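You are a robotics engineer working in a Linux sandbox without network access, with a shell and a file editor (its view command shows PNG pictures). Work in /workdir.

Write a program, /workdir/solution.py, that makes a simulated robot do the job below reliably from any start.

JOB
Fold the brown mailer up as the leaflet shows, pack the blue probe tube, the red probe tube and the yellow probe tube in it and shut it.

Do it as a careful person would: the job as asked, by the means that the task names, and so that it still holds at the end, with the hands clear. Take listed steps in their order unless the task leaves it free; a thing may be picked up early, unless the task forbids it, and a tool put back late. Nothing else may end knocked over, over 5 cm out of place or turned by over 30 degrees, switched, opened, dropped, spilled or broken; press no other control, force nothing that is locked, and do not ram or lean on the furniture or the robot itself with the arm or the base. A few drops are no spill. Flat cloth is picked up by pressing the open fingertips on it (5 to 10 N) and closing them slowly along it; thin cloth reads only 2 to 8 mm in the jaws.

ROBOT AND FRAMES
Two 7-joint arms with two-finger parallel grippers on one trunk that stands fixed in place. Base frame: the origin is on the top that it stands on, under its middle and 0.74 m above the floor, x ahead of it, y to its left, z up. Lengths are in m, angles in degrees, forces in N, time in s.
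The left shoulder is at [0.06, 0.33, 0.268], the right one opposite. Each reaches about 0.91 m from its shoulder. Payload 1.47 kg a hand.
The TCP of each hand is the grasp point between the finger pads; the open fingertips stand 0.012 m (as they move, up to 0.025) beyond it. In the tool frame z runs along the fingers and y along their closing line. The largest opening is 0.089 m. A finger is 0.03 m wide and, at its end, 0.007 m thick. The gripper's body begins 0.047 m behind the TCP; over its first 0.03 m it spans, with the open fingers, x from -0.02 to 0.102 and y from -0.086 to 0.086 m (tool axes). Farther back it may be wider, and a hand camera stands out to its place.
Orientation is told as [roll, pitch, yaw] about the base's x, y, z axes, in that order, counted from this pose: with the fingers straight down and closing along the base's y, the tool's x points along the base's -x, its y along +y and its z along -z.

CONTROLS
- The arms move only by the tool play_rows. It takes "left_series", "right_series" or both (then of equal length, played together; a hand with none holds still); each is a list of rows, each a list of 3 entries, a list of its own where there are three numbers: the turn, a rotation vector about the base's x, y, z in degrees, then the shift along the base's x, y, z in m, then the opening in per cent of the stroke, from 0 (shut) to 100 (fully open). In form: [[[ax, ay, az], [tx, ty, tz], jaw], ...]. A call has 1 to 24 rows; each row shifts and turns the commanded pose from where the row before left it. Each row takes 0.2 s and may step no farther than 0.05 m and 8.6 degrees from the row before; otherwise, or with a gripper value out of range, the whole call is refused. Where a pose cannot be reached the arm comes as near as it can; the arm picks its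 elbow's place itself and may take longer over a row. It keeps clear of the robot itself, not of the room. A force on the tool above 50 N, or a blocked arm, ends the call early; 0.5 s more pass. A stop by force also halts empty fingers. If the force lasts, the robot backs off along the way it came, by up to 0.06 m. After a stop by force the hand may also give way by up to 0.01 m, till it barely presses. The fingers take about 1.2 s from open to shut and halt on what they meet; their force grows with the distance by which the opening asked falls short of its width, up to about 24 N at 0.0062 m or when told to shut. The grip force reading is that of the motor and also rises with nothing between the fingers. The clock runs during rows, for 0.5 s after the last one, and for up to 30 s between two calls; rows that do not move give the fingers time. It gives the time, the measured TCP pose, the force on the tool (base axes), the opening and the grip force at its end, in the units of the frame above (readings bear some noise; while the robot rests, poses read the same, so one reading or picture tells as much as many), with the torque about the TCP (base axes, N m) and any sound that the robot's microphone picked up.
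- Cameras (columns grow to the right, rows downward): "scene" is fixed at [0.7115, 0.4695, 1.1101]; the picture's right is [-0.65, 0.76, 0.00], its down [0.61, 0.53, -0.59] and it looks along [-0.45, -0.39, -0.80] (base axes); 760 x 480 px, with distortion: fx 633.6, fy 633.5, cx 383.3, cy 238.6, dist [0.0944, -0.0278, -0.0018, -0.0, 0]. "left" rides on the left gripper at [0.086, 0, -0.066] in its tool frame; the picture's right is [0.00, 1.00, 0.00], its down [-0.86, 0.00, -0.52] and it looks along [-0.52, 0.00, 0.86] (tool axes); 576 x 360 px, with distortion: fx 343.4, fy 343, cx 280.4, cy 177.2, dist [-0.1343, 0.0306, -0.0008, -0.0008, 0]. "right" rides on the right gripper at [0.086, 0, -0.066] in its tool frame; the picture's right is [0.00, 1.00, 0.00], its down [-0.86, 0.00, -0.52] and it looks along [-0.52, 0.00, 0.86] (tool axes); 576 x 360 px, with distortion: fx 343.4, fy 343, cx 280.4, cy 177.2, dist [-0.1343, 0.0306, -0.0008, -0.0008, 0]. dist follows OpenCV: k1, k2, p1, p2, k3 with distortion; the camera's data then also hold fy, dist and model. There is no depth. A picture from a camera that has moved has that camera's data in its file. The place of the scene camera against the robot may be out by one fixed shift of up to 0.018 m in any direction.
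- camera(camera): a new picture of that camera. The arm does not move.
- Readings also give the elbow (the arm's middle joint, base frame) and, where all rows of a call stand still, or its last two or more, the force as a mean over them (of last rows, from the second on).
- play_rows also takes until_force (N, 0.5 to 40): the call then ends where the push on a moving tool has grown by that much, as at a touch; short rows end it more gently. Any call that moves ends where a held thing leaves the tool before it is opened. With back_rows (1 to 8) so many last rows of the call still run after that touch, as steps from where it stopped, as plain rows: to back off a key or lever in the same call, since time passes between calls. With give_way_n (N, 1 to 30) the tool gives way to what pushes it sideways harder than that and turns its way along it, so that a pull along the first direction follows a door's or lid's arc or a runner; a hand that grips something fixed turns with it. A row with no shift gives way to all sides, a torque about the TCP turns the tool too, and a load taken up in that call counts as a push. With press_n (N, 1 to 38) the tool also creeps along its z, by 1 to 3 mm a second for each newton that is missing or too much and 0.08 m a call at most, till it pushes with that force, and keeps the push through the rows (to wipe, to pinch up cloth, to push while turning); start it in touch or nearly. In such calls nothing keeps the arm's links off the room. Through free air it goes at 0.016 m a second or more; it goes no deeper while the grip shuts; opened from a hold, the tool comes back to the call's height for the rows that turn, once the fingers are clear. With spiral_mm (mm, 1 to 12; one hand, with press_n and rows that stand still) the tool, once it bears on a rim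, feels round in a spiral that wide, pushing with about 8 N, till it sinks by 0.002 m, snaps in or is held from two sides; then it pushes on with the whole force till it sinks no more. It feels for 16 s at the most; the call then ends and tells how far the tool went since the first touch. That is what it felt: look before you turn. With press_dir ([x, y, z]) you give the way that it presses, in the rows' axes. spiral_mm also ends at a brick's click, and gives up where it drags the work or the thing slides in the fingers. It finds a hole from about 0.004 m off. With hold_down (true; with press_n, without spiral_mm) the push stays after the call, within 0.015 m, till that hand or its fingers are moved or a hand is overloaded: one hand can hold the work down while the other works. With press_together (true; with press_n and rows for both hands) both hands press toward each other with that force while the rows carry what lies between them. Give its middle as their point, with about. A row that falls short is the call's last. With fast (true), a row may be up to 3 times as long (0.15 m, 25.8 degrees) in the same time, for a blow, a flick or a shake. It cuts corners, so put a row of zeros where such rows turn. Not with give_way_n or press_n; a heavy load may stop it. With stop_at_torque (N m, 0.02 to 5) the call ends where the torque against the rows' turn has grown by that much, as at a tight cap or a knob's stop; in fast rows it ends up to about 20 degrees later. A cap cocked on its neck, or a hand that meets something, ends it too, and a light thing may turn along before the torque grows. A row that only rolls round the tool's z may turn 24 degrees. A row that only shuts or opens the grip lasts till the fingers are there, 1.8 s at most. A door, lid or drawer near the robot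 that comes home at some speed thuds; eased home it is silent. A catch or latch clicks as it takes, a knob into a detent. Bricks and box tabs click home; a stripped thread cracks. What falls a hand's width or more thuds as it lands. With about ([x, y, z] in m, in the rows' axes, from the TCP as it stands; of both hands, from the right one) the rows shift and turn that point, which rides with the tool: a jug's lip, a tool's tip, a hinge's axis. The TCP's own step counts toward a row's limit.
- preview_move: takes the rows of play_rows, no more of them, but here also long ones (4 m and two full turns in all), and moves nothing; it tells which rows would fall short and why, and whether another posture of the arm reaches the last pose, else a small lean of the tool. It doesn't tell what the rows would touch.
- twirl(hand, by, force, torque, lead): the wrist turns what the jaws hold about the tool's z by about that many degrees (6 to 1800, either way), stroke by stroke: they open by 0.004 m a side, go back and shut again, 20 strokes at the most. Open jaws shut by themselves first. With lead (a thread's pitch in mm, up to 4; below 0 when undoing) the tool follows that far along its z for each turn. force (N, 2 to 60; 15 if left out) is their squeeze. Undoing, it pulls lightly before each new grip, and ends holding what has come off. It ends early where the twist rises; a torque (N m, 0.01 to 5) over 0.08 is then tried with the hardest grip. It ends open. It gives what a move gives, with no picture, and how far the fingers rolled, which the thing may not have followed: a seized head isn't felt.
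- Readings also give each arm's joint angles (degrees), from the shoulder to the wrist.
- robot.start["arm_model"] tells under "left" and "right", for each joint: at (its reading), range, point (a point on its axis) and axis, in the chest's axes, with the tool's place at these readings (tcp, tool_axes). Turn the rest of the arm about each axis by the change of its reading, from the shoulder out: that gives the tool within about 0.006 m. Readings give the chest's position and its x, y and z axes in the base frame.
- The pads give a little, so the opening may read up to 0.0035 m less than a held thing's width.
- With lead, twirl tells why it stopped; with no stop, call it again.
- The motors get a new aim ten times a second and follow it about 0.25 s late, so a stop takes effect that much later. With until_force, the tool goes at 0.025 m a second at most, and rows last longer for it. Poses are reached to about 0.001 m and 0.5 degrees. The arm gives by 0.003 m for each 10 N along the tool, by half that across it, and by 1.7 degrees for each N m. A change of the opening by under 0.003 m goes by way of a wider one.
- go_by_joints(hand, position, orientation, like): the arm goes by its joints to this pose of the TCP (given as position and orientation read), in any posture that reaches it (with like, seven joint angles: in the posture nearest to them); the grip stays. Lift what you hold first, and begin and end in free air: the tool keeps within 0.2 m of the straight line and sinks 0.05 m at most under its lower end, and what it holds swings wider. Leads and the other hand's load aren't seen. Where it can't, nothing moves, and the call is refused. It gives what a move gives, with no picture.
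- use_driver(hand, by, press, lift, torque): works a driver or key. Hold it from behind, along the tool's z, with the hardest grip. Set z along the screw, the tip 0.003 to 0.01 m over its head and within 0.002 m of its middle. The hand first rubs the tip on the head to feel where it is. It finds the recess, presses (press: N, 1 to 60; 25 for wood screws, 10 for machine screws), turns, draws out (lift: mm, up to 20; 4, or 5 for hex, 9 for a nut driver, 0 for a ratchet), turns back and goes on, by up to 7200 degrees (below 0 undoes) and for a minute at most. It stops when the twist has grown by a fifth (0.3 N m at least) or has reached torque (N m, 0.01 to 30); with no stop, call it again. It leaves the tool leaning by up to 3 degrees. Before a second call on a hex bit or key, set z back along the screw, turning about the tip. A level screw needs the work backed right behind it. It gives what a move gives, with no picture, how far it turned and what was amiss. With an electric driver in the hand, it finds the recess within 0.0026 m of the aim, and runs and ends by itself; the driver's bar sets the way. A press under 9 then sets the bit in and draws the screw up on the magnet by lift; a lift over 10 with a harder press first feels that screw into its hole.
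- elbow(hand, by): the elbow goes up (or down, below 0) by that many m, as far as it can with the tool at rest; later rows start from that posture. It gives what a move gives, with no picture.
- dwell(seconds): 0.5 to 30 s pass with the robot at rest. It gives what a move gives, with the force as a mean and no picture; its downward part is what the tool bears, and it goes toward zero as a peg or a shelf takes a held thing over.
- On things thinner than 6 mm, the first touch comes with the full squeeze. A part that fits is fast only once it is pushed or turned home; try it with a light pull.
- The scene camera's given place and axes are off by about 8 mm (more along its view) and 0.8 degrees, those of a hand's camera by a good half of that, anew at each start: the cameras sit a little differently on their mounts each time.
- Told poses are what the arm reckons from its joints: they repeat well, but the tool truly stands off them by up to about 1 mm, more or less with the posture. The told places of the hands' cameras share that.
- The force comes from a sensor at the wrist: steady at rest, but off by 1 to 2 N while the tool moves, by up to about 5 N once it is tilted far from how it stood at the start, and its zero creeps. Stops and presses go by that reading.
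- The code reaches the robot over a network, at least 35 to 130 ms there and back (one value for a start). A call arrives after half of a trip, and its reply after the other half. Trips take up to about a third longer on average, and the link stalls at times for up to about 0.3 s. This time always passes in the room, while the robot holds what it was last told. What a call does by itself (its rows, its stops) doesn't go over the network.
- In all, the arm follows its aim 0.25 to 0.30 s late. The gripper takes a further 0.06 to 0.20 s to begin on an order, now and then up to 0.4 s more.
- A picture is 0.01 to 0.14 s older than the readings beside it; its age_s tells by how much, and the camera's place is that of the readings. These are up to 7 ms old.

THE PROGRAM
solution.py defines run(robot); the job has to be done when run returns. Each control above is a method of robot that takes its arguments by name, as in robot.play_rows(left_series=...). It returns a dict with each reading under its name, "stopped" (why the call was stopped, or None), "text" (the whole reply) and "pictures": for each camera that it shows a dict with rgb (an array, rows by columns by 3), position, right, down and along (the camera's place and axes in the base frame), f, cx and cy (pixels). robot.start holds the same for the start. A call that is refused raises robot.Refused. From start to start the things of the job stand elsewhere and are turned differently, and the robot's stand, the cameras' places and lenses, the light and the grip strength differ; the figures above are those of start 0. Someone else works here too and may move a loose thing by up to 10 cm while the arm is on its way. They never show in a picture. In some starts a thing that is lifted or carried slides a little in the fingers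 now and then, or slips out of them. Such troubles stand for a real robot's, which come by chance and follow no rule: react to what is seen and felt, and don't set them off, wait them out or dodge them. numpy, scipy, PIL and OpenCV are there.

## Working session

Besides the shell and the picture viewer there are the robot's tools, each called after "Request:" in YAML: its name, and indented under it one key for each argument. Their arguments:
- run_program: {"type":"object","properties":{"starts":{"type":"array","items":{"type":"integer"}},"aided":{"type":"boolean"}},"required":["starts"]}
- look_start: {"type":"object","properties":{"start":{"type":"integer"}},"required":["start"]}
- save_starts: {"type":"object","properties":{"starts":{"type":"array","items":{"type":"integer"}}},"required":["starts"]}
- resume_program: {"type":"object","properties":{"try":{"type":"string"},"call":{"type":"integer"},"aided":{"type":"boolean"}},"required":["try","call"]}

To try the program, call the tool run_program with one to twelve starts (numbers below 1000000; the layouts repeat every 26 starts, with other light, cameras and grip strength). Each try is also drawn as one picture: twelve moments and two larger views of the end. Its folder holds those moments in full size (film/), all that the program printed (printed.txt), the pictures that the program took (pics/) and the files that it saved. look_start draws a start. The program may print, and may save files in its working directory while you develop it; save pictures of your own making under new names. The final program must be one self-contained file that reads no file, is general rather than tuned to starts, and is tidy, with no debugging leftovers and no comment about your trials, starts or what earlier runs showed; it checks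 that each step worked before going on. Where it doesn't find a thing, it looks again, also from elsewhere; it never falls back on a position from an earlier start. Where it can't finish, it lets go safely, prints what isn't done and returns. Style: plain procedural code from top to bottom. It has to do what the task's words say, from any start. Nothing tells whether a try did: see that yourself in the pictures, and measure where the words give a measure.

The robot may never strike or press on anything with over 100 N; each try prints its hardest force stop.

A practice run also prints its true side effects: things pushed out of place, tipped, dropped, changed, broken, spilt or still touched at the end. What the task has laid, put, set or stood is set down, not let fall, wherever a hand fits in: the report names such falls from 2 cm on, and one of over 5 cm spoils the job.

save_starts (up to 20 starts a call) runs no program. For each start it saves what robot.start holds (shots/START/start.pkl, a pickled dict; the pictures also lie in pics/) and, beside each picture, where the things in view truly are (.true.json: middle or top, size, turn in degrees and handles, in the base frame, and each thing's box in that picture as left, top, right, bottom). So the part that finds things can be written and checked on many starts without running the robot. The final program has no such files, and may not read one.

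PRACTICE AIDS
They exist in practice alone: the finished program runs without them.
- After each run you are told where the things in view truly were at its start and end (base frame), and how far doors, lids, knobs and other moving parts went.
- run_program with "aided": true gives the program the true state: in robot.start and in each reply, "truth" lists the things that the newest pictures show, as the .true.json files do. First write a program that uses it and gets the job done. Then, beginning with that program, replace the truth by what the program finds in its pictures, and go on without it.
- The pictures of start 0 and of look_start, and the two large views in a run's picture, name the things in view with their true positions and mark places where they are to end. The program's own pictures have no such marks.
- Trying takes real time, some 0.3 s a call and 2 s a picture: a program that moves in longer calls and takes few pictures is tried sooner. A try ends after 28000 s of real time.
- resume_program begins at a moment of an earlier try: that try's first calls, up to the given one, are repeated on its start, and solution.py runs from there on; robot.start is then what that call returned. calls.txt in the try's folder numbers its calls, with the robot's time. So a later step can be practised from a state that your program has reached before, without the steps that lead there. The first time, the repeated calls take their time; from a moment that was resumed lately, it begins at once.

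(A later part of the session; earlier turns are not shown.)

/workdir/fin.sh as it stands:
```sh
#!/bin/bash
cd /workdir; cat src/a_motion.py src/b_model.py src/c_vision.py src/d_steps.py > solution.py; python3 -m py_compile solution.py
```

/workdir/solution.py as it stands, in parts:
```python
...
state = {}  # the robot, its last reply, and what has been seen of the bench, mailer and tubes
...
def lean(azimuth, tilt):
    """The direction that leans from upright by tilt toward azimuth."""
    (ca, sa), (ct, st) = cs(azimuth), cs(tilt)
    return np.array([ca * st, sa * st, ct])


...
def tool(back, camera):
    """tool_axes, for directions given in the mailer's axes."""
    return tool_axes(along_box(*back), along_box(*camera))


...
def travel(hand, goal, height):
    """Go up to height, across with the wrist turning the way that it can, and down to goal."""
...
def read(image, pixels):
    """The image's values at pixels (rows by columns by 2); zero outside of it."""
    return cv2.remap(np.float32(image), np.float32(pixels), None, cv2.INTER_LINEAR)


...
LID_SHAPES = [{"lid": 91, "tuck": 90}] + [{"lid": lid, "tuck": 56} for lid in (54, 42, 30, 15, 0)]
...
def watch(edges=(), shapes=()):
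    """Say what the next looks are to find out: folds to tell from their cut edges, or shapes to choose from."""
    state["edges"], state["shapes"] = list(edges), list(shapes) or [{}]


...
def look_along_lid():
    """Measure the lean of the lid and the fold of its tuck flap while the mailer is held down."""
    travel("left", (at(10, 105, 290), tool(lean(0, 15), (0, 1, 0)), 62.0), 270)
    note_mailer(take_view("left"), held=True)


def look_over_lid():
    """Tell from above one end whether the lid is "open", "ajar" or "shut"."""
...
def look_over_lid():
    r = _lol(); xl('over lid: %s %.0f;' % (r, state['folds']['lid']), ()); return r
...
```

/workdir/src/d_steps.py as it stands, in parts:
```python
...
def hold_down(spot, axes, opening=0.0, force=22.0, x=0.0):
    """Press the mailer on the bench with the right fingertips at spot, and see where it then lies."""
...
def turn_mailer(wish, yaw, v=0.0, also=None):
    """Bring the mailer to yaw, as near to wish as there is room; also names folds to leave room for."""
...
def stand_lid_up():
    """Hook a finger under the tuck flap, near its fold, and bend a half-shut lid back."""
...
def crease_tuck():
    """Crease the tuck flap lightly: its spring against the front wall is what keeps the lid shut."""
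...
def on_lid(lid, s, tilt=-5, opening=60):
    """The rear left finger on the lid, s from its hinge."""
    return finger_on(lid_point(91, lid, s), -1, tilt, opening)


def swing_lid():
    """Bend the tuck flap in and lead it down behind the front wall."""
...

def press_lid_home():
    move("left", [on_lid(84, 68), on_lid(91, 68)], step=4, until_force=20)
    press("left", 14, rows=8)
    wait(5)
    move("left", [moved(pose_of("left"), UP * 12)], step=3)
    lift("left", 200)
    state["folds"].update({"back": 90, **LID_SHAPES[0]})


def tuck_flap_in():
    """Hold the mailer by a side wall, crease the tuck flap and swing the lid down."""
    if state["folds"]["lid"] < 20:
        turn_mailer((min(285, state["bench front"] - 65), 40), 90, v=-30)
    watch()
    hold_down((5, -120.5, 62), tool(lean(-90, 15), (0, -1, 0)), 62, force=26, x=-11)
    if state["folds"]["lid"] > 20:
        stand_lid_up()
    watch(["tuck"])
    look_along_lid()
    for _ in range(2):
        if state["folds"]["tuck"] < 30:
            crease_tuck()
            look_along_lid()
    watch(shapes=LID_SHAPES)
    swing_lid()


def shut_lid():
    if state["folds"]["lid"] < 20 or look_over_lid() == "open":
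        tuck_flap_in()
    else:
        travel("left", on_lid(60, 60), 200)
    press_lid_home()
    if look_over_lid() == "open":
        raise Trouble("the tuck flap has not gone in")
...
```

```bash
cd /workdir && python3 - <<'E'
p='src/d_steps.py'; s=open(p).read()
a=s.index('def tuck_flap_in'); b=s.index('    press_lid_home()\n    if look_over_lid')
s=s[:a]+'''def tuck_flap_in():
    """Crease the tuck flap while the lid stands upright, then swing the lid down."""
    if state["folds"]["lid"] > 20:
        stand_lid_up()
    watch(["tuck"])
    look_along_lid()
    for _ in range(2):
        if state["folds"]["tuck"] < 30:
            crease_tuck()
            look_along_lid()
    watch(shapes=LID_SHAPES)
    swing_lid()


def shut_lid():
    lid = look_over_lid() if state["folds"]["lid"] > 20 else "open"
    watch()
    if state["folds"]["lid"] < 20:
        turn_mailer((min(285, state["bench front"] - 65), 40), 90, v=-30)
    hold_down((5, -120.5, 62), tool(lean(-90, 15), (0, -1, 0)), 62, force=26, x=-11)
    if lid == "open":
        tuck_flap_in()
    else:
        travel("left", on_lid(60, 60), 200)
'''+s[b:]
open(p,'w').write(s)
E
./fin.sh; diff good_099.py solution.py; python3 -m pyflakes solution.py 2>&1 | head; awk 'length>120' solution.py
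```

```text
589a590,591
> # The lid down, or more or less open with its tuck flap sprung out.
> LID_SHAPES = [{"lid": 91, "tuck": 90}] + [{"lid": lid, "tuck": 56} for lid in (54, 42, 30, 15, 0)]
653a656,672
> def look_over_lid():
>     """Tell from above one end whether the lid is "open", "ajar" or "shut"."""
>     watch(shapes=LID_SHAPES)
>     for v, z in ((40, 215), (45, 220), (20, 250), (60, 260)):
>         travel("left", (at(0, v, z), tool(UP, (0, 1, 0)), STROKE), z)
>         go_to_rest("right")
>         view = take_view("left")
>         if not note_mailer(view):
>             continue
>         if state["folds"]["lid"] < 70:
>             return "open"
>         # The front corner of a lid that is not quite home stands out beyond the far side wall.
>         beyond = project(camera_of(view), np.array([[at(u, -126.5, 62) for u in range(30, 44)]]))
>         return "ajar" if read(view["mailer"][1], beyond).mean() > 0.5 else "shut"
>     raise Trouble("the lid cannot be made out")
> 
> 
1296,1307c1315,1329
<     """Hook a finger under the tuck flap's edge and bend a half-shut lid back."""
<     def under_edge(lid, depth=22):
<         tilt = np.clip(lid + 20, 10, 75)
<         edge = lid_point(88, lid, 95, 57, 53)
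<         return finger_on(edge - depth * slope(tilt), 1, tilt, np.interp(lid, [0, 45], [45, 75]))
< 
<     lid = min(state["folds"]["lid"] + 11, 64)
<     travel("left", under_edge(lid, -25), 250)
<     move("left", [under_edge(angle) for angle in np.linspace(lid, -35, 14)], step=15)
<     wait(3)
<     move("left", [under_edge(angle) for angle in (-20, 0, 20)] + [under_edge(20, -40)])
<     state["folds"].update({"back": 86, "lid": 0, "tuck": 52})
---
>     """Hook a finger under the tuck flap, near its fold, and bend a half-shut lid back."""
>     def under_flap(lid, r=18, gap=5):
>         point = lid_point(88, lid, 95, 56, r) + gap * slope(lid + 146)
>         return finger_on(point, 1, np.clip(lid + 40, 10, 75), 45)
> 
>     lid = state["folds"]["lid"]
>     travel("left", under_flap(lid, 85, 18), 250)
>     move("left", [under_flap(lid, 45, 16)] + [under_flap(angle) for angle in np.linspace(lid, -40, 14)], step=15)
>     wait(4)
>     move("left", [under_flap(angle) for angle in (-20, 0, 15)] + [under_flap(15, 85, 10)])
>     state["folds"]["back"] = 86
>     watch(shapes=LID_SHAPES)
>     look_along_lid()
>     if state["folds"]["lid"] > 20:
>         raise Trouble("the lid does not stay up")
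1330,1331c1352,1358
< def swing_lid_shut():
<     """Bend the tuck flap in, lead it down behind the front wall and press the lid home."""
---
> def on_lid(lid, s, tilt=-5, opening=60):
>     """The rear left finger on the lid, s from its hinge."""
>     return finger_on(lid_point(91, lid, s), -1, tilt, opening)
> 
> 
> def swing_lid():
>     """Bend the tuck flap in and lead it down behind the front wall."""
1335,1337d1361
<     def on_lid(lid, s, tilt, opening):
<         return finger_on(lid_point(91, lid, s), -1, tilt, opening)
< 
1348,1349c1372,1376
<     move("left", [on_lid(74, 58, 20, 38), on_lid(75, 58, 5, 45), on_lid(77, 60, -5, 60)], step=10)
<     move("left", [on_lid(84, 68, -5, 60), on_lid(91, 68, -5, 60)], step=4, until_force=20)
---
>     move("left", [on_lid(74, 58, 20, 38), on_lid(75, 58, 5, 45), on_lid(77, 60)], step=10)
> 
> 
> def press_lid_home():
>     move("left", [on_lid(84, 68), on_lid(91, 68)], step=4, until_force=20)
1353c1380,1381
<     state["folds"].update({"tuck": 90, "back": 90})
---
>     lift("left", 200)
>     state["folds"].update({"back": 90, **LID_SHAPES[0]})
1356,1357c1384,1395
< def lid_is_shut():
<     return state["folds"]["lid"] + state["folds"]["back"] > 168
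---
> def tuck_flap_in():
>     """Crease the tuck flap while the lid stands upright, then swing the lid down."""
>     if state["folds"]["lid"] > 20:
>         stand_lid_up()
>     watch(["tuck"])
>     look_along_lid()
>     for _ in range(2):
>         if state["folds"]["tuck"] < 30:
>             crease_tuck()
>             look_along_lid()
>     watch(shapes=LID_SHAPES)
>     swing_lid()
1361,1378c1399,1413
<     if not lid_is_shut():
<         half_shut = state["folds"]["lid"] > 12
<         if not half_shut:
<             turn_mailer((min(285, state["bench front"] - 65), 40), 90, v=-30)
<         hold_down((5, -120.5, 62), tool(lean(-90, 15), (0, -1, 0)), 62, force=26, x=-11)
<         if half_shut:
<             stand_lid_up()
<         watch(["tuck"])
<         look_along_lid()
<         for _ in range(2):
<             if state["folds"]["tuck"] < 30:
<                 crease_tuck()
<                 look_along_lid()
<         watch(shapes=[{"lid": lid} for lid in (91, 68, 52, 36, 18, 0)])
<         swing_lid_shut()
<         lift("left", 200)
<         look_at_mailer()
<     if not lid_is_shut():
---
>     lid = look_over_lid() if state["folds"]["lid"] > 20 else "open"
>     watch()
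>     if state["folds"]["lid"] < 20:
>         turn_mailer((min(285, state["bench front"] - 65), 40), 90, v=-30)
>     hold_down((5, -120.5, 62), tool(lean(-90, 15), (0, -1, 0)), 62, force=26, x=-11)
>     if lid == "open":
>         tuck_flap_in()
>     else:
>         travel("left", on_lid(60, 60), 200)
>     press_lid_home()
>     if look_over_lid() == "open":
>         raise Trouble("the tuck flap has not gone in")
>     # The side wall that was locked first only seats fully once the other walls stand square.
>     lock_side(1, 31)
>     if look_over_lid() != "shut":
1380,1386d1414
<     if pose_of("right")[0][2] < 150:
<         # The side wall that was locked first only seats fully once the other walls stand square.
<         lock_side(1, 31)
<     go_to_rest("right")
<     look_at_mailer()
<     if not lid_is_shut():
<         raise Trouble("the lid has sprung open again")
python3.13: No module named pyflakes
```

Request:
run_program:
  starts: [216,217,218,219,220,221,222,223,232,234,235,237]

```text
start 216: the program ran to its end; ended at 737 s after 362 calls; force stops 0; side effects: none; picture: runs/105_start216/film.png
truly, at the start (base frame, m): brown mailer middle [0.243, 0.173, 0.002], turned 65.0 degrees; blue probe tube middle [0.22, -0.078, 0.009], turned -154.0 degrees; brown mailer inside top [0.239, 0.175, 0.003], turned 65.0 degrees; red probe tube middle [0.209, -0.163, 0.009], turned 179.0 degrees; yellow probe tube middle [0.251, -0.243, 0.009], turned -165.0 degrees; brown mailer right front ear middle [0.37, 0.266, 0.002], turned to -0.0 degrees (shut 90.0, open 0.0); brown mailer front wall middle [0.314, 0.141, 0.002], turned to 0.0 degrees (shut 90.0, open 0.0); brown mailer right outer wall middle [0.305, 0.309,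 0.002], turned to -0.0 degrees (shut 90.0, open 0.0); brown mailer right wall top middle [0.319, 0.339, 0.002], turned to -0.0 degrees (shut 90.0, open 0.0); brown mailer right inner wall middle [0.333, 0.368, 0.002], turned to 0.0 degrees (shut 90.0, open 0.0); brown mailer left front ear middle [0.255, 0.017, 0.002], turned to -0.0 degrees (shut 90.0, open 0.0); brown mailer right back ear middle [0.231, 0.33, 0.002], turned to 0.0 degrees (shut 90.0, open 0.0); brown mailer back wall middle [0.171, 0.206, 0.002], turned to -0.0 degrees (shut 90.0, open 0.0); brown mailer left inner wall middle [0.153, -0.021, 0.002], turned to 0.0 degrees (shut 90.0, open 0.0); brown mailer left wall top middle [0.167, 0.008, 0.002], turned to -0.0 degrees (shut 90.0, open 0.0); brown mailer left outer wall middle [0.18, 0.038, 0.002], turned to -0.0 degrees (shut 90.0, open 0.0)
truly, at the end (base frame, m): brown mailer middle [0.289, 0.047, 0.002], turned 90.0 degrees; brown mailer left wall top middle [0.289, -0.069, 0.061], turned to 88.2 degrees (shut 90.0, open 0.0); brown mailer left front ear middle [0.318, -0.069, 0.03], turned to 89.4 degrees (shut 90.0, open 0.0); brown mailer left outer wall middle [0.289, -0.073, 0.031], turned to 89.5 degrees (shut 90.0, open 0.0); brown mailer left lid wing middle [0.288, -0.061, 0.037], turned to 90.6 degrees (shut 90.0, open 0.0); brown mailer left inner wall middle [0.289, -0.066, 0.032], turned to 91.1 degrees (shut 90.0, open 0.0); brown mailer lid middle [0.289, 0.047, 0.058], turned to 91.4 degrees (shut 90.0, open 0.0); brown mailer right wall top middle [0.288, 0.163, 0.06], turned to 93.3 degrees (shut 90.0, open 0.0); brown mailer front wall middle [0.338, 0.047, 0.031], turned to 89.0 degrees (shut 90.0, open 0.0); brown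 mailer tuck flap middle [0.335, 0.047, 0.03], turned to 88.1 degrees (shut 90.0, open 0.0); brown mailer right lid wing middle [0.287, 0.155, 0.037], turned to 89.0 degrees (shut 90.0, open 0.0); brown mailer right outer wall middle [0.288, 0.166, 0.031], turned to 89.6 degrees (shut 90.0, open 0.0); brown mailer right inner wall middle [0.288, 0.159, 0.031], turned to 86.0 degrees (shut 90.0, open 0.0); brown mailer back wall middle [0.24, 0.047, 0.031], turned to 91.3 degrees (shut 90.0, open 0.0)
truly, parts that move: brown mailer right front ear turns from 90 (shut) to 0 (open) degrees: -0 at the start, -9.7 to 163.5 on the way, 89.6 at the end; brown mailer front wall turns from 90 (shut) to 0 (open) degrees: 0 at the start, 0 to 139.5 on the way, 89 at the end; brown mailer right outer wall turns from 90 (shut) to 0 (open) degrees: -0 at the start, -0.2 to 90.4 on the way, 89.6 at the end; brown mailer right wall top turns from 90 (shut) to 0 (open) degrees: -0 at the start, -0 to 94.5 on the way, 93.3 at the end; brown mailer right inner wall turns from 90 (shut) to 0 (open) degrees: 0 at the start, 0 to 111 on the way, 86 at the end; brown mailer left front ear turns from 90 (shut) to 0 (open) degrees: -0 at the start, -9.7 to 139.1 on the way, 89.4 at the end; brown mailer right back ear turns from 90 (shut) to 0 (open) degrees: 0 at the start, -12 to 152.4 on the way, 89.4 at the end; brown mailer back wall turns from 90 (shut) to 0 (open) degrees: -0 at the start, -0.1 to 141.8 on the way, 91.3 at the end
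While packing the tubes: the right hand came down on something beside the tube.
The mailer is folded, packed and shut.

start 217: the program ran to its end; ended at 724 s after 350 calls; force stops 0; side effects: none; picture: runs/105_start217/film.png
truly, at the start (base frame, m): brown mailer middle [0.222, 0.214, 0.002], turned 100.0 degrees; blue probe tube middle [0.168, -0.084, 0.009], turned -167.0 degrees; brown mailer inside top [0.218, 0.213, 0.003], turned 100.0 degrees; red probe tube middle [0.136, -0.161, 0.009], turned 180.0 degrees; yellow probe tube middle [0.179, -0.237, 0.009], turned -170.0 degrees; brown mailer front wall middle [0.3, 0.227, 0.002], turned to 0.0 degrees (shut 90.0, open 0.0); brown mailer left front ear middle [0.322, 0.092, 0.002], turned to -0.0 degrees (shut 90.0, open 0.0); brown mailer left inner wall middle [0.259, 0.003, 0.002], turned to 0.0 degrees (shut 90.0, open 0.0); brown mailer right front ear middle [0.275, 0.362, 0.002], turned to -0.0 degrees (shut 90.0, open 0.0); brown mailer left outer wall middle [0.248, 0.067, 0.002], turned to -0.0 degrees (shut 90.0, open 0.0); brown mailer left wall top middle [0.253, 0.035, 0.002], turned to -0.0 degrees (shut 90.0, open 0.0); brown mailer right outer wall middle [0.197, 0.361, 0.002], turned to -0.0 degrees (shut 90.0, open 0.0); brown mailer back wall middle [0.145, 0.2, 0.002], turned to -0.0 degrees (shut 90.0, open 0.0); brown mailer right wall top middle [0.191, 0.393, 0.002], turned to -0.0 degrees (shut 90.0, open 0.0); brown mailer left back ear middle [0.17, 0.065, 0.002], turned to 0.0 degrees (shut 90.0, open 0.0); brown mailer right inner wall middle [0.186, 0.425, 0.002], turned to 0.0 degrees (shut 90.0, open 0.0)
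truly, at the end (base frame, m): brown mailer middle [0.285, 0.049, 0.002], turned 91.0 degrees; brown mailer left wall top middle [0.287, -0.067, 0.061], turned to 88.5 degrees (shut 90.0, open 0.0); brown mailer left front ear middle [0.315, -0.067, 0.03], turned to 89.4 degrees (shut 90.0, open 0.0); brown mailer left outer wall middle [0.287, -0.071, 0.031], turned to 89.5 degrees (shut 90.0, open 0.0); brown mailer left lid wing middle [0.285, -0.059, 0.037], turned to 91.1 degrees (shut 90.0, open 0.0); brown mailer left inner wall middle [0.287, -0.064, 0.032], turned to 90.8 degrees (shut 90.0, open 0.0); brown mailer right wall top middle [0.284, 0.165, 0.06], turned to 93.4 degrees (shut 90.0, open 0.0); brown mailer lid middle [0.285, 0.049, 0.058], turned to 91.4 degrees (shut 90.0, open 0.0); brown mailer front wall middle [0.335, 0.049, 0.031], turned to 89.0 degrees (shut 90.0, open 0.0); brown mailer tuck flap middle [0.332, 0.049, 0.03], turned to 88.1 degrees (shut 90.0, open 0.0); brown mailer right lid wing middle [0.282, 0.157, 0.037], turned to 89.0 degrees (shut 90.0, open 0.0); brown mailer right outer wall middle [0.284, 0.168, 0.031], turned to 89.5 degrees (shut 90.0, open 0.0); brown mailer right inner wall middle [0.284, 0.161, 0.031], turned to 85.9 degrees (shut 90.0, open 0.0); brown mailer back wall middle [0.237, 0.048, 0.031], turned to 91.3 degrees (shut 90.0, open 0.0)
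truly, parts that move: brown mailer front wall turns from 90 (shut) to 0 (open) degrees: 0 at the start, 0 to 140.1 on the way, 89 at the end; brown mailer left front ear turns from 90 (shut) to 0 (open) degrees: -0 at the start, -11 to 139.3 on the way, 89.4 at the end; brown mailer left inner wall turns from 90 (shut) to 0 (open) degrees: 0 at the start, 0 to 110.3 on the way, 90.8 at the end; brown mailer right front ear turns from 90 (shut) to 0 (open) degrees: -0 at the start, -11 to 163 on the way, 89.5 at the end; brown mailer left outer wall turns from 90 (shut) to 0 (open) degrees: -0 at the start, -0 to 90.4 on the way, 89.5 at the end; brown mailer left wall top turns from 90 (shut) to 0 (open) degrees: -0 at the start, -0 to 89.8 on the way, 88.5 at the end; brown mailer right outer wall turns from 90 (shut) to 0 (open) degrees: -0 at the start, -0.2 to 90.4 on the way, 89.5 at the end; brown mailer back wall turns from 90 (shut) to 0 (open) degrees: -0 at the start, -0.5 to 142.2 on the way, 91.3 at the end
While packing the tubes: no tube is between the right fingers.
The mailer is folded, packed and shut.

start 218: the program ran to its end; ended at 718 s after 342 calls; force stops 0; side effects: none; picture: runs/105_start218/film.png
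truly, at the start (base frame, m): brown mailer middle [0.279, 0.094, 0.002], turned 88.0 degrees; blue probe tube middle [0.107, -0.112, 0.009], turned 170.0 degrees; brown mailer inside top [0.275, 0.094, 0.003], turned 88.0 degrees; red probe tube middle [0.091, -0.179, 0.009], turned 173.0 degrees; yellow probe tube middle [0.199, -0.264, 0.009], turned -179.0 degrees; brown mailer front wall middle [0.358, 0.091, 0.002], turned to -0.0 degrees (shut 90.0, open 0.0); brown mailer right front ear middle [0.361, 0.229, 0.002], turned to -0.0 degrees (shut 90.0, open 0.0); brown mailer left front ear middle [0.352, -0.046, 0.002], turned to -0.0 degrees (shut 90.0, open 0.0); brown mailer right outer wall middle [0.284, 0.243, 0.002], turned to -0.0 degrees (shut 90.0, open 0.0); brown mailer back wall middle [0.201, 0.097, 0.002], turned to -0.0 degrees (shut 90.0, open 0.0); brown mailer left outer wall middle [0.274, -0.055, 0.002], turned to -0.0 degrees (shut 90.0, open 0.0); brown mailer right wall top middle [0.285, 0.276, 0.002], turned to 0.0 degrees (shut 90.0, open 0.0); brown mailer right back ear middle [0.207, 0.234, 0.002], turned to 0.0 degrees (shut 90.0, open 0.0); brown mailer left wall top middle [0.273, -0.088, 0.002], turned to 0.0 degrees (shut 90.0, open 0.0); brown mailer right inner wall middle [0.286, 0.308, 0.002], turned to 0.0 degrees (shut 90.0, open 0.0); brown mailer left back ear middle [0.198, -0.041, 0.002], turned to 0.0 degrees (shut 90.0, open 0.0)
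truly, at the end (base frame, m): brown mailer middle [0.285, 0.052, 0.002], turned 91.0 degrees; brown mailer left wall top middle [0.287, -0.064, 0.061], turned to 87.7 degrees (shut 90.0, open 0.0); brown mailer left front ear middle [0.316, -0.064, 0.03], turned to 89.4 degrees (shut 90.0, open 0.0); brown mailer left outer wall middle [0.288, -0.068, 0.031], turned to 89.5 degrees (shut 90.0, open 0.0); brown mailer left inner wall middle [0.287, -0.061, 0.032], turned to 91.6 degrees (shut 90.0, open 0.0); brown mailer left lid wing middle [0.286, -0.055, 0.037], turned to 92.8 degrees (shut 90.0, open 0.0); brown mailer right wall top middle [0.283, 0.168, 0.06], turned to 94.5 degrees (shut 90.0, open 0.0); brown mailer lid middle [0.285, 0.052, 0.058], turned to 91.5 degrees (shut 90.0, open 0.0); brown mailer front wall middle [0.335, 0.053, 0.031], turned to 89.0 degrees (shut 90.0, open 0.0); brown mailer tuck flap middle [0.332, 0.053, 0.03], turned to 88.1 degrees (shut 90.0, open 0.0); brown mailer right front ear middle [0.311, 0.168, 0.03], turned to 89.4 degrees (shut 90.0, open 0.0); brown mailer right lid wing middle [0.282, 0.16, 0.037], turned to 89.0 degrees (shut 90.0, open 0.0); brown mailer right outer wall middle [0.283, 0.171, 0.031], turned to 89.6 degrees (shut 90.0, open 0.0); brown mailer right inner wall middle [0.283, 0.164, 0.031], turned to 84.8 degrees (shut 90.0, open 0.0); brown mailer back wall middle [0.237, 0.051, 0.031], turned to 91.3 degrees (shut 90.0, open 0.0)
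truly, parts that move: brown mailer front wall turns from 90 (shut) to 0 (open) degrees: -0 at the start, -0 to 139.6 on the way, 89 at the end; brown mailer right front ear turns from 90 (shut) to 0 (open) degrees: -0 at the start, -10 to 163.7 on the way, 89.4 at the end; brown mailer left front ear turns from 90 (shut) to 0 (open) degrees: -0 at the start, -10 to 137.4 on the way, 89.4 at the end; brown mailer right outer wall turns from 90 (shut) to 0 (open) degrees: -0 at the start, -0.3 to 89.9 on the way, 89.6 at the end; brown mailer back wall turns from 90 (shut) to 0 (open) degrees: -0 at the start, -0 to 142.2 on the way, 91.3 at the end; brown mailer left outer wall turns from 90 (shut) to 0 (open) degrees: -0 at the start, -0 to 90.4 on the way, 89.5 at the end; brown mailer right wall top turns from 90 (shut) to 0 (open) degrees: 0 at the start, 0 to 94.8 on the way, 94.5 at the end; brown mailer right back ear turns from 90 (shut) to 0 (open) degrees: 0 at the start, -12.9 to 150.6 on the way, 89.4 at the end
While packing the tubes: no tube is between the right fingers.
The mailer is folded, packed and shut.

start 219: the program ran to its end; ended at 720 s after 336 calls; force stops 0; side effects: none; picture: runs/105_start219/film.png
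truly, at the start (base frame, m): brown mailer middle [0.188, 0.224, 0.002], turned 100.0 degrees; blue probe tube middle [0.164, -0.038, 0.009], turned 166.0 degrees; brown mailer inside top [0.184, 0.223, 0.003], turned 100.0 degrees; red probe tube middle [0.144, -0.133, 0.009], turned 169.0 degrees; yellow probe tube middle [0.135, -0.239, 0.009], turned 169.0 degrees; brown mailer left front ear middle [0.287, 0.102, 0.002], turned to -0.0 degrees (shut 90.0, open 0.0); brown mailer right front ear middle [0.24, 0.372, 0.002], turned to -0.0 degrees (shut 90.0, open 0.0); brown mailer left inner wall middle [0.224, 0.013, 0.002], turned to 0.0 degrees (shut 90.0, open 0.0); brown mailer left wall top middle [0.219, 0.044, 0.002], turned to -0.0 degrees (shut 90.0, open 0.0); brown mailer front wall middle [0.265, 0.237, 0.002], turned to 0.0 degrees (shut 90.0, open 0.0); brown mailer left outer wall middle [0.213, 0.077, 0.002], turned to -0.0 degrees (shut 90.0, open 0.0); brown mailer right outer wall middle [0.162, 0.37, 0.002], turned to -0.0 degrees (shut 90.0, open 0.0); brown mailer right wall top middle [0.157, 0.403, 0.002], turned to -0.0 degrees (shut 90.0, open 0.0); brown mailer right inner wall middle [0.151, 0.434, 0.002], turned to 0.0 degrees (shut 90.0, open 0.0); brown mailer left back ear middle [0.135, 0.075, 0.002], turned to 0.0 degrees (shut 90.0, open 0.0)
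truly, at the end (base frame, m): brown mailer left wall top middle [0.288, -0.067, 0.061], turned to 88.2 degrees (shut 90.0, open 0.0); brown mailer left front ear middle [0.316, -0.067, 0.03], turned to 89.4 degrees (shut 90.0, open 0.0); brown mailer left outer wall middle [0.288, -0.071, 0.031], turned to 89.5 degrees (shut 90.0, open 0.0); brown mailer left lid wing middle [0.287, -0.058, 0.037], turned to 91.8 degrees (shut 90.0, open 0.0); brown mailer left inner wall middle [0.288, -0.063, 0.032], turned to 91.1 degrees (shut 90.0, open 0.0); brown mailer right wall top middle [0.289, 0.165, 0.06], turned to 93.3 degrees (shut 90.0, open 0.0); brown mailer lid middle [0.288, 0.049, 0.058], turned to 91.4 degrees (shut 90.0, open 0.0); brown mailer front wall middle [0.338, 0.049, 0.031], turned to 89.0 degrees (shut 90.0, open 0.0); brown mailer tuck flap middle [0.335, 0.049, 0.03], turned to 88.2 degrees (shut 90.0, open 0.0); brown mailer right lid wing middle [0.288, 0.157, 0.037], turned to 89.0 degrees (shut 90.0, open 0.0); brown mailer right outer wall middle [0.289, 0.168, 0.031], turned to 89.5 degrees (shut 90.0, open 0.0); brown mailer right inner wall middle [0.289, 0.161, 0.031], turned to 86.0 degrees (shut 90.0, open 0.0); brown mailer back wall middle [0.24, 0.049, 0.031], turned to 91.3 degrees (shut 90.0, open 0.0)
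truly, parts that move: brown mailer left front ear turns from 90 (shut) to 0 (open) degrees: -0 at the start, -10.1 to 138.7 on the way, 89.4 at the end; brown mailer right front ear turns from 90 (shut) to 0 (open) degrees: -0 at the start, -10.1 to 159.8 on the way, 89.4 at the end; brown mailer left inner wall turns from 90 (shut) to 0 (open) degrees: 0 at the start, 0 to 109.9 on the way, 91.1 at the end; brown mailer left wall top turns from 90 (shut) to 0 (open) degrees: -0 at the start, -0 to 89.5 on the way, 88.2 at the end; brown mailer front wall turns from 90 (shut) to 0 (open) degrees: 0 at the start, 0 to 139.7 on the way, 89 at the end; brown mailer left outer wall turns from 90 (shut) to 0 (open) degrees: -0 at the start, -0 to 90.4 on the way, 89.5 at the end; brown mailer right outer wall turns from 90 (shut) to 0 (open) degrees: -0 at the start, -0.2 to 90.4 on the way, 89.5 at the end; brown mailer right wall top turns from 90 (shut) to 0 (open) degrees: -0 at the start, -0 to 94.4 on the way, 93.3 at the end
The mailer is folded, packed and shut.

start 220: the program ran to its end; ended at 743 s after 345 calls; force stops 1, the hardest at 50 N; side effects: none; picture: runs/105_start220/film.png
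truly, at the start (base frame, m): brown mailer middle [0.222, 0.214, 0.002], turned 99.0 degrees; blue probe tube middle [0.205, -0.058, 0.009], turned -177.0 degrees; brown mailer inside top [0.218, 0.213, 0.003], turned 99.0 degrees; red probe tube middle [0.057, -0.114, 0.009], turned 175.0 degrees; yellow probe tube middle [0.083, -0.177, 0.009], turned 178.0 degrees; brown mailer left inner wall middle [0.257, 0.003, 0.002], turned to 0.0 degrees (shut 90.0, open 0.0); brown mailer left front ear middle [0.321, 0.091, 0.002], turned to -0.0 degrees (shut 90.0, open 0.0); brown mailer left wall top middle [0.252, 0.034, 0.002], turned to -0.0 degrees (shut 90.0, open 0.0); brown mailer left outer wall middle [0.246, 0.067, 0.002], turned to -0.0 degrees (shut 90.0, open 0.0); brown mailer right front ear middle [0.276, 0.361, 0.002], turned to -0.0 degrees (shut 90.0, open 0.0); brown mailer left back ear middle [0.169, 0.066, 0.002], turned to 0.0 degrees (shut 90.0, open 0.0); brown mailer front wall middle [0.3, 0.226, 0.002], turned to 0.0 degrees (shut 90.0, open 0.0); brown mailer right outer wall middle [0.198, 0.361, 0.002], turned to -0.0 degrees (shut 90.0, open 0.0); brown mailer right wall top middle [0.193, 0.393, 0.002], turned to -0.0 degrees (shut 90.0, open 0.0); brown mailer right inner wall middle [0.188, 0.425, 0.002], turned to 0.0 degrees (shut 90.0, open 0.0); brown mailer left lid wing middle [0.09, 0.061, 0.002], turned to 0.0 degrees (shut 90.0, open 0.0)
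truly, at the end (base frame, m): brown mailer middle [0.287, 0.05, 0.002], turned 90.0 degrees; brown mailer left wall top middle [0.287, -0.066, 0.061], turned to 87.0 degrees (shut 90.0, open 0.0); brown mailer left front ear middle [0.315, -0.066, 0.03], turned to 89.4 degrees (shut 90.0, open 0.0); brown mailer left outer wall middle [0.287, -0.069, 0.031], turned to 89.5 degrees (shut 90.0, open 0.0); brown mailer left lid wing middle [0.286, -0.058, 0.037], turned to 89.3 degrees (shut 90.0, open 0.0); brown mailer left inner wall middle [0.287, -0.062, 0.032], turned to 92.3 degrees (shut 90.0, open 0.0); brown mailer right wall top middle [0.287, 0.166, 0.06], turned to 94.2 degrees (shut 90.0, open 0.0); brown mailer lid middle [0.287, 0.05, 0.058], turned to 91.4 degrees (shut 90.0, open 0.0); brown mailer front wall middle [0.337, 0.05, 0.031], turned to 89.0 degrees (shut 90.0, open 0.0); brown mailer tuck flap middle [0.334, 0.05, 0.03], turned to 88.1 degrees (shut 90.0, open 0.0); brown mailer right lid wing middle [0.286, 0.158, 0.037], turned to 88.9 degrees (shut 90.0, open 0.0); brown mailer right outer wall middle [0.287, 0.17, 0.031], turned to 89.5 degrees (shut 90.0, open 0.0); brown mailer right inner wall middle [0.287, 0.162, 0.031], turned to 85.1 degrees (shut 90.0, open 0.0); brown mailer back wall middle [0.239, 0.05, 0.031], turned to 91.3 degrees (shut 90.0, open 0.0)
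truly, parts that move: brown mailer left inner wall turns from 90 (shut) to 0 (open) degrees: 0 at the start, 0 to 110.1 on the way, 92.3 at the end; brown mailer left front ear turns from 90 (shut) to 0 (open) degrees: -0 at the start, -10.4 to 139.6 on the way, 89.4 at the end; brown mailer left wall top turns from 90 (shut) to 0 (open) degrees: -0 at the start, -0 to 88.7 on the way, 87 at the end; brown mailer left outer wall turns from 90 (shut) to 0 (open) degrees: -0 at the start, -0 to 90.4 on the way, 89.5 at the end; brown mailer right front ear turns from 90 (shut) to 0 (open) degrees: -0 at the start, -10.4 to 160 on the way, 89.4 at the end; brown mailer left back ear turns from 90 (shut) to 0 (open) degrees: 0 at the start, -13.1 to 147.3 on the way, 89.4 at the end; brown mailer front wall turns from 90 (shut) to 0 (open) degrees: 0 at the start, 0 to 139.8 on the way, 89 at the end; brown mailer right outer wall turns from 90 (shut) to 0 (open) degrees: -0 at the start, -0.2 to 90.5 on the way, 89.5 at the end
While folding the second side: the left hand stopped in row 1 (right hand): the force on the tool passed its limit at 50 N (the readings are from after the stop); the commanded pose is now the measured one.
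The mailer is folded, packed and shut.

start 221: the program ran to its end; ended at 697 s after 329 calls; force stops 0; side effects: none; picture: runs/105_start221/film.png
truly, at the start (base frame, m): brown mailer middle [0.213, 0.135, 0.002], turned 61.0 degrees; blue probe tube middle [0.176, -0.109, 0.009], turned -178.0 degrees; brown mailer inside top [0.209, 0.137, 0.003], turned 61.0 degrees; red probe tube middle [0.184, -0.163, 0.009], turned -177.0 degrees; yellow probe tube middle [0.188, -0.251, 0.009], turned 178.0 degrees; brown mailer right front ear middle [0.347, 0.217, 0.002], turned to -0.0 degrees (shut 90.0, open 0.0); brown mailer front wall middle [0.281, 0.097, 0.002], turned to 0.0 degrees (shut 90.0, open 0.0); brown mailer right outer wall middle [0.285, 0.265, 0.002], turned to -0.0 degrees (shut 90.0, open 0.0); brown mailer right wall top middle [0.301, 0.294, 0.002], turned to -0.0 degrees (shut 90.0, open 0.0); brown mailer right inner wall middle [0.317, 0.322, 0.002], turned to 0.0 degrees (shut 90.0, open 0.0); brown mailer back wall middle [0.144, 0.173, 0.002], turned to -0.0 degrees (shut 90.0, open 0.0); brown mailer left front ear middle [0.213, -0.023, 0.002], turned to -0.0 degrees (shut 90.0, open 0.0); brown mailer left outer wall middle [0.14, 0.005, 0.002], turned to -0.0 degrees (shut 90.0, open 0.0); brown mailer lid middle [0.077, 0.211, 0.002], turned to -0.0 degrees (shut 90.0, open 0.0); brown mailer left inner wall middle [0.109, -0.052, 0.002], turned to 0.0 degrees (shut 90.0, open 0.0); brown mailer left wall top middle [0.124, -0.024, 0.002], turned to -0.0 degrees (shut 90.0, open 0.0)
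truly, at the end (base frame, m): brown mailer middle [0.286, 0.053, 0.002], turned 91.0 degrees; brown mailer left wall top middle [0.288, -0.063, 0.061], turned to 87.9 degrees (shut 90.0, open 0.0); brown mailer left front ear middle [0.316, -0.063, 0.03], turned to 89.4 degrees (shut 90.0, open 0.0); brown mailer left outer wall middle [0.288, -0.066, 0.031], turned to 89.5 degrees (shut 90.0, open 0.0); brown mailer left inner wall middle [0.288, -0.059, 0.032], turned to 91.4 degrees (shut 90.0, open 0.0); brown mailer left lid wing middle [0.286, -0.054, 0.037], turned to 92.3 degrees (shut 90.0, open 0.0); brown mailer right wall top middle [0.285, 0.169, 0.06], turned to 94.7 degrees (shut 90.0, open 0.0); brown mailer lid middle [0.286, 0.053, 0.058], turned to 91.4 degrees (shut 90.0, open 0.0); brown mailer front wall middle [0.336, 0.054, 0.031], turned to 89.0 degrees (shut 90.0, open 0.0); brown mailer tuck flap middle [0.333, 0.054, 0.03], turned to 88.2 degrees (shut 90.0, open 0.0); brown mailer right lid wing middle [0.284, 0.162, 0.037], turned to 88.9 degrees (shut 90.0, open 0.0); brown mailer right outer wall middle [0.285, 0.173, 0.031], turned to 89.6 degrees (shut 90.0, open 0.0); brown mailer right inner wall middle [0.285, 0.166, 0.031], turned to 84.6 degrees (shut 90.0, open 0.0); brown mailer back wall middle [0.238, 0.053, 0.031], turned to 91.3 degrees (shut 90.0, open 0.0)
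truly, parts that move: brown mailer right front ear turns from 90 (shut) to 0 (open) degrees: -0 at the start, -10 to 160.8 on the way, 89.4 at the end; brown mailer front wall turns from 90 (shut) to 0 (open) degrees: 0 at the start, 0 to 139.6 on the way, 89 at the end; brown mailer right outer wall turns from 90 (shut) to 0 (open) degrees: -0 at the start, -0.2 to 90.4 on the way, 89.6 at the end; brown mailer right wall top turns from 90 (shut) to 0 (open) degrees: -0 at the start, -0.1 to 94.9 on the way, 94.7 at the end; brown mailer right inner wall turns from 90 (shut) to 0 (open) degrees: 0 at the start, 0 to 110.3 on the way, 84.6 at the end; brown mailer back wall turns from 90 (shut) to 0 (open) degrees: -0 at the start, -0.3 to 142 on the way, 91.3 at the end; brown mailer left front ear turns from 90 (shut) to 0 (open) degrees: -0 at the start, -10 to 141 on the way, 89.4 at the end; brown mailer left outer wall turns from 90 (shut) to 0 (open) degrees: -0 at the start, -0 to 90.5 on the way, 89.5 at the end
The mailer is folded, packed and shut.

start 222: the program ran to its end; ended at 675 s after 322 calls; force stops 0; side effects: none; picture: runs/105_start222/film.png
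truly, at the start (base frame, m): brown mailer middle [0.23, 0.164, 0.002], turned 65.0 degrees; blue probe tube middle [0.227, -0.124, 0.009], turned -180.0 degrees; brown mailer inside top [0.227, 0.165, 0.003], turned 65.0 degrees; red probe tube middle [0.211, -0.166, 0.009], turned -180.0 degrees; yellow probe tube middle [0.135, -0.216, 0.009], turned 176.0 degrees; brown mailer right front ear middle [0.357, 0.256, 0.002], turned to -0.0 degrees (shut 90.0, open 0.0); brown mailer front wall middle [0.301, 0.131, 0.002], turned to 0.0 degrees (shut 90.0, open 0.0); brown mailer right outer wall middle [0.292, 0.299, 0.002], turned to -0.0 degrees (shut 90.0, open 0.0); brown mailer right wall top middle [0.306, 0.329, 0.002], turned to -0.0 degrees (shut 90.0, open 0.0); brown mailer right inner wall middle [0.319, 0.358, 0.002], turned to 0.0 degrees (shut 90.0, open 0.0); brown mailer right back ear middle [0.217, 0.32, 0.002], turned to 0.0 degrees (shut 90.0, open 0.0); brown mailer left front ear middle [0.243, 0.007, 0.002], turned to -0.0 degrees (shut 90.0, open 0.0); brown mailer back wall middle [0.159, 0.196, 0.002], turned to -0.0 degrees (shut 90.0, open 0.0); brown mailer left outer wall middle [0.168, 0.028, 0.002], turned to -0.0 degrees (shut 90.0, open 0.0); brown mailer right lid wing middle [0.143, 0.346, 0.002], turned to 0.0 degrees (shut 90.0, open 0.0); brown mailer left inner wall middle [0.141, -0.031, 0.002], turned to 0.0 degrees (shut 90.0, open 0.0)
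truly, at the end (base frame, m): brown mailer middle [0.286, 0.053, 0.002], turned 91.0 degrees; brown mailer left wall top middle [0.288, -0.064, 0.061], turned to 87.9 degrees (shut 90.0, open 0.0); brown mailer left front ear middle [0.316, -0.063, 0.03], turned to 89.4 degrees (shut 90.0, open 0.0); brown mailer left outer wall middle [0.288, -0.067, 0.031], turned to 89.5 degrees (shut 90.0, open 0.0); brown mailer left inner wall middle [0.288, -0.06, 0.032], turned to 91.4 degrees (shut 90.0, open 0.0); brown mailer left lid wing middle [0.286, -0.055, 0.037], turned to 92.1 degrees (shut 90.0, open 0.0); brown mailer right wall top middle [0.283, 0.169, 0.06], turned to 94.6 degrees (shut 90.0, open 0.0); brown mailer lid middle [0.285, 0.053, 0.058], turned to 91.5 degrees (shut 90.0, open 0.0); brown mailer front wall middle [0.335, 0.053, 0.031], turned to 89.0 degrees (shut 90.0, open 0.0); brown mailer tuck flap middle [0.332, 0.053, 0.03], turned to 88.1 degrees (shut 90.0, open 0.0); brown mailer right lid wing middle [0.282, 0.161, 0.037], turned to 89.0 degrees (shut 90.0, open 0.0); brown mailer right outer wall middle [0.283, 0.172, 0.031], turned to 89.6 degrees (shut 90.0, open 0.0); brown mailer right inner wall middle [0.284, 0.165, 0.031], turned to 84.7 degrees (shut 90.0, open 0.0); brown mailer back wall middle [0.237, 0.052, 0.031], turned to 91.3 degrees (shut 90.0, open 0.0)
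truly, parts that move: brown mailer right front ear turns from 90 (shut) to 0 (open) degrees: -0 at the start, -9.9 to 163.5 on the way, 89.4 at the end; brown mailer front wall turns from 90 (shut) to 0 (open) degrees: 0 at the start, 0 to 139.6 on the way, 89 at the end; brown mailer right outer wall turns from 90 (shut) to 0 (open) degrees: -0 at the start, -0.2 to 90.4 on the way, 89.6 at the end; brown mailer right wall top turns from 90 (shut) to 0 (open) degrees: -0 at the start, -0 to 94.9 on the way, 94.6 at the end; brown mailer right inner wall turns from 90 (shut) to 0 (open) degrees: 0 at the start, 0 to 110.8 on the way, 84.7 at the end; brown mailer right back ear turns from 90 (shut) to 0 (open) degrees: 0 at the start, -13 to 149.7 on the way, 89.4 at the end; brown mailer left front ear turns from 90 (shut) to 0 (open) degrees: -0 at the start, -9.9 to 139.7 on the way, 89.4 at the end; brown mailer back wall turns from 90 (shut) to 0 (open) degrees: -0 at the start, -0.1 to 142.2 on the way, 91.3 at the end
The mailer is folded, packed and shut.

start 223: the program ran to its end; ended at 710 s after 349 calls; force stops 0; side effects: none; picture: runs/105_start223/film.png
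truly, at the start (base frame, m): brown mailer middle [0.219, 0.167, 0.002], turned 57.0 degrees; blue probe tube middle [0.234, -0.066, 0.009], turned -147.0 degrees; brown mailer inside top [0.216, 0.169, 0.003], turned 57.0 degrees; red probe tube middle [0.175, -0.166, 0.009], turned -179.0 degrees; yellow probe tube middle [0.206, -0.229, 0.009], turned -174.0 degrees; brown mailer right front ear middle [0.358, 0.239, 0.002], turned to -0.0 degrees (shut 90.0, open 0.0); brown mailer right inner wall middle [0.336, 0.346, 0.002], turned to 0.0 degrees (shut 90.0, open 0.0); brown mailer right outer wall middle [0.3, 0.291, 0.002], turned to -0.0 degrees (shut 90.0, open 0.0); brown mailer front wall middle [0.284, 0.124, 0.002], turned to 0.0 degrees (shut 90.0, open 0.0); brown mailer right back ear middle [0.229, 0.324, 0.002], turned to 0.0 degrees (shut 90.0, open 0.0); brown mailer left front ear middle [0.208, 0.01, 0.002], turned to -0.0 degrees (shut 90.0, open 0.0); brown mailer back wall middle [0.153, 0.21, 0.002], turned to -0.0 degrees (shut 90.0, open 0.0); brown mailer right lid wing middle [0.16, 0.36, 0.002], turned to 0.0 degrees (shut 90.0, open 0.0)
truly, at the end (base frame, m): brown mailer middle [0.284, 0.052, 0.002], turned 91.0 degrees; brown mailer left wall top middle [0.287, -0.065, 0.061], turned to 87.4 degrees (shut 90.0, open 0.0); brown mailer left front ear middle [0.315, -0.064, 0.03], turned to 89.4 degrees (shut 90.0, open 0.0); brown mailer left outer wall middle [0.287, -0.068, 0.031], turned to 89.5 degrees (shut 90.0, open 0.0); brown mailer left inner wall middle [0.286, -0.061, 0.032], turned to 91.9 degrees (shut 90.0, open 0.0); brown mailer left lid wing middle [0.285, -0.055, 0.037], turned to 92.6 degrees (shut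 90.0, open 0.0); brown mailer right wall top middle [0.281, 0.168, 0.06], turned to 94.7 degrees (shut 90.0, open 0.0); brown mailer lid middle [0.283, 0.052, 0.058], turned to 91.5 degrees (shut 90.0, open 0.0); brown mailer front wall middle [0.333, 0.053, 0.031], turned to 89.0 degrees (shut 90.0, open 0.0); brown mailer tuck flap middle [0.33, 0.053, 0.03], turned to 88.1 degrees (shut 90.0, open 0.0); brown mailer right lid wing middle [0.28, 0.16, 0.037], turned to 89.0 degrees (shut 90.0, open 0.0); brown mailer right inner wall middle [0.281, 0.164, 0.031], turned to 84.6 degrees (shut 90.0, open 0.0); brown mailer back wall middle [0.235, 0.05, 0.031], turned to 91.3 degrees (shut 90.0, open 0.0)
truly, parts that move: brown mailer right front ear turns from 90 (shut) to 0 (open) degrees: -0 at the start, -9.6 to 165.6 on the way, 89.4 at the end; brown mailer right inner wall turns from 90 (shut) to 0 (open) degrees: 0 at the start, 0 to 110.3 on the way, 84.6 at the end; brown mailer right outer wall turns from 90 (shut) to 0 (open) degrees: -0 at the start, -0.3 to 90.4 on the way, 89.6 at the end; brown mailer front wall turns from 90 (shut) to 0 (open) degrees: 0 at the start, 0 to 139.4 on the way, 89 at the end; brown mailer right back ear turns from 90 (shut) to 0 (open) degrees: 0 at the start, -12.6 to 152.1 on the way, 89.4 at the end; brown mailer left front ear turns from 90 (shut) to 0 (open) degrees: -0 at the start, -9.6 to 139.4 on the way, 89.4 at the end; brown mailer back wall turns from 90 (shut) to 0 (open) degrees: -0 at the start, -0.5 to 142 on the way, 91.3 at the end; brown mailer right lid wing turns from 90 (shut) to 0 (open) degrees: 0 at the start, 0 to 154.4 on the way, 89 at the end
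While packing the tubes: no tube is between the right fingers.
The mailer is folded, packed and shut.

start 232: the program ran to its end; ended at 720 s after 342 calls; force stops 0; side effects: none; picture: runs/105_start232/film.png
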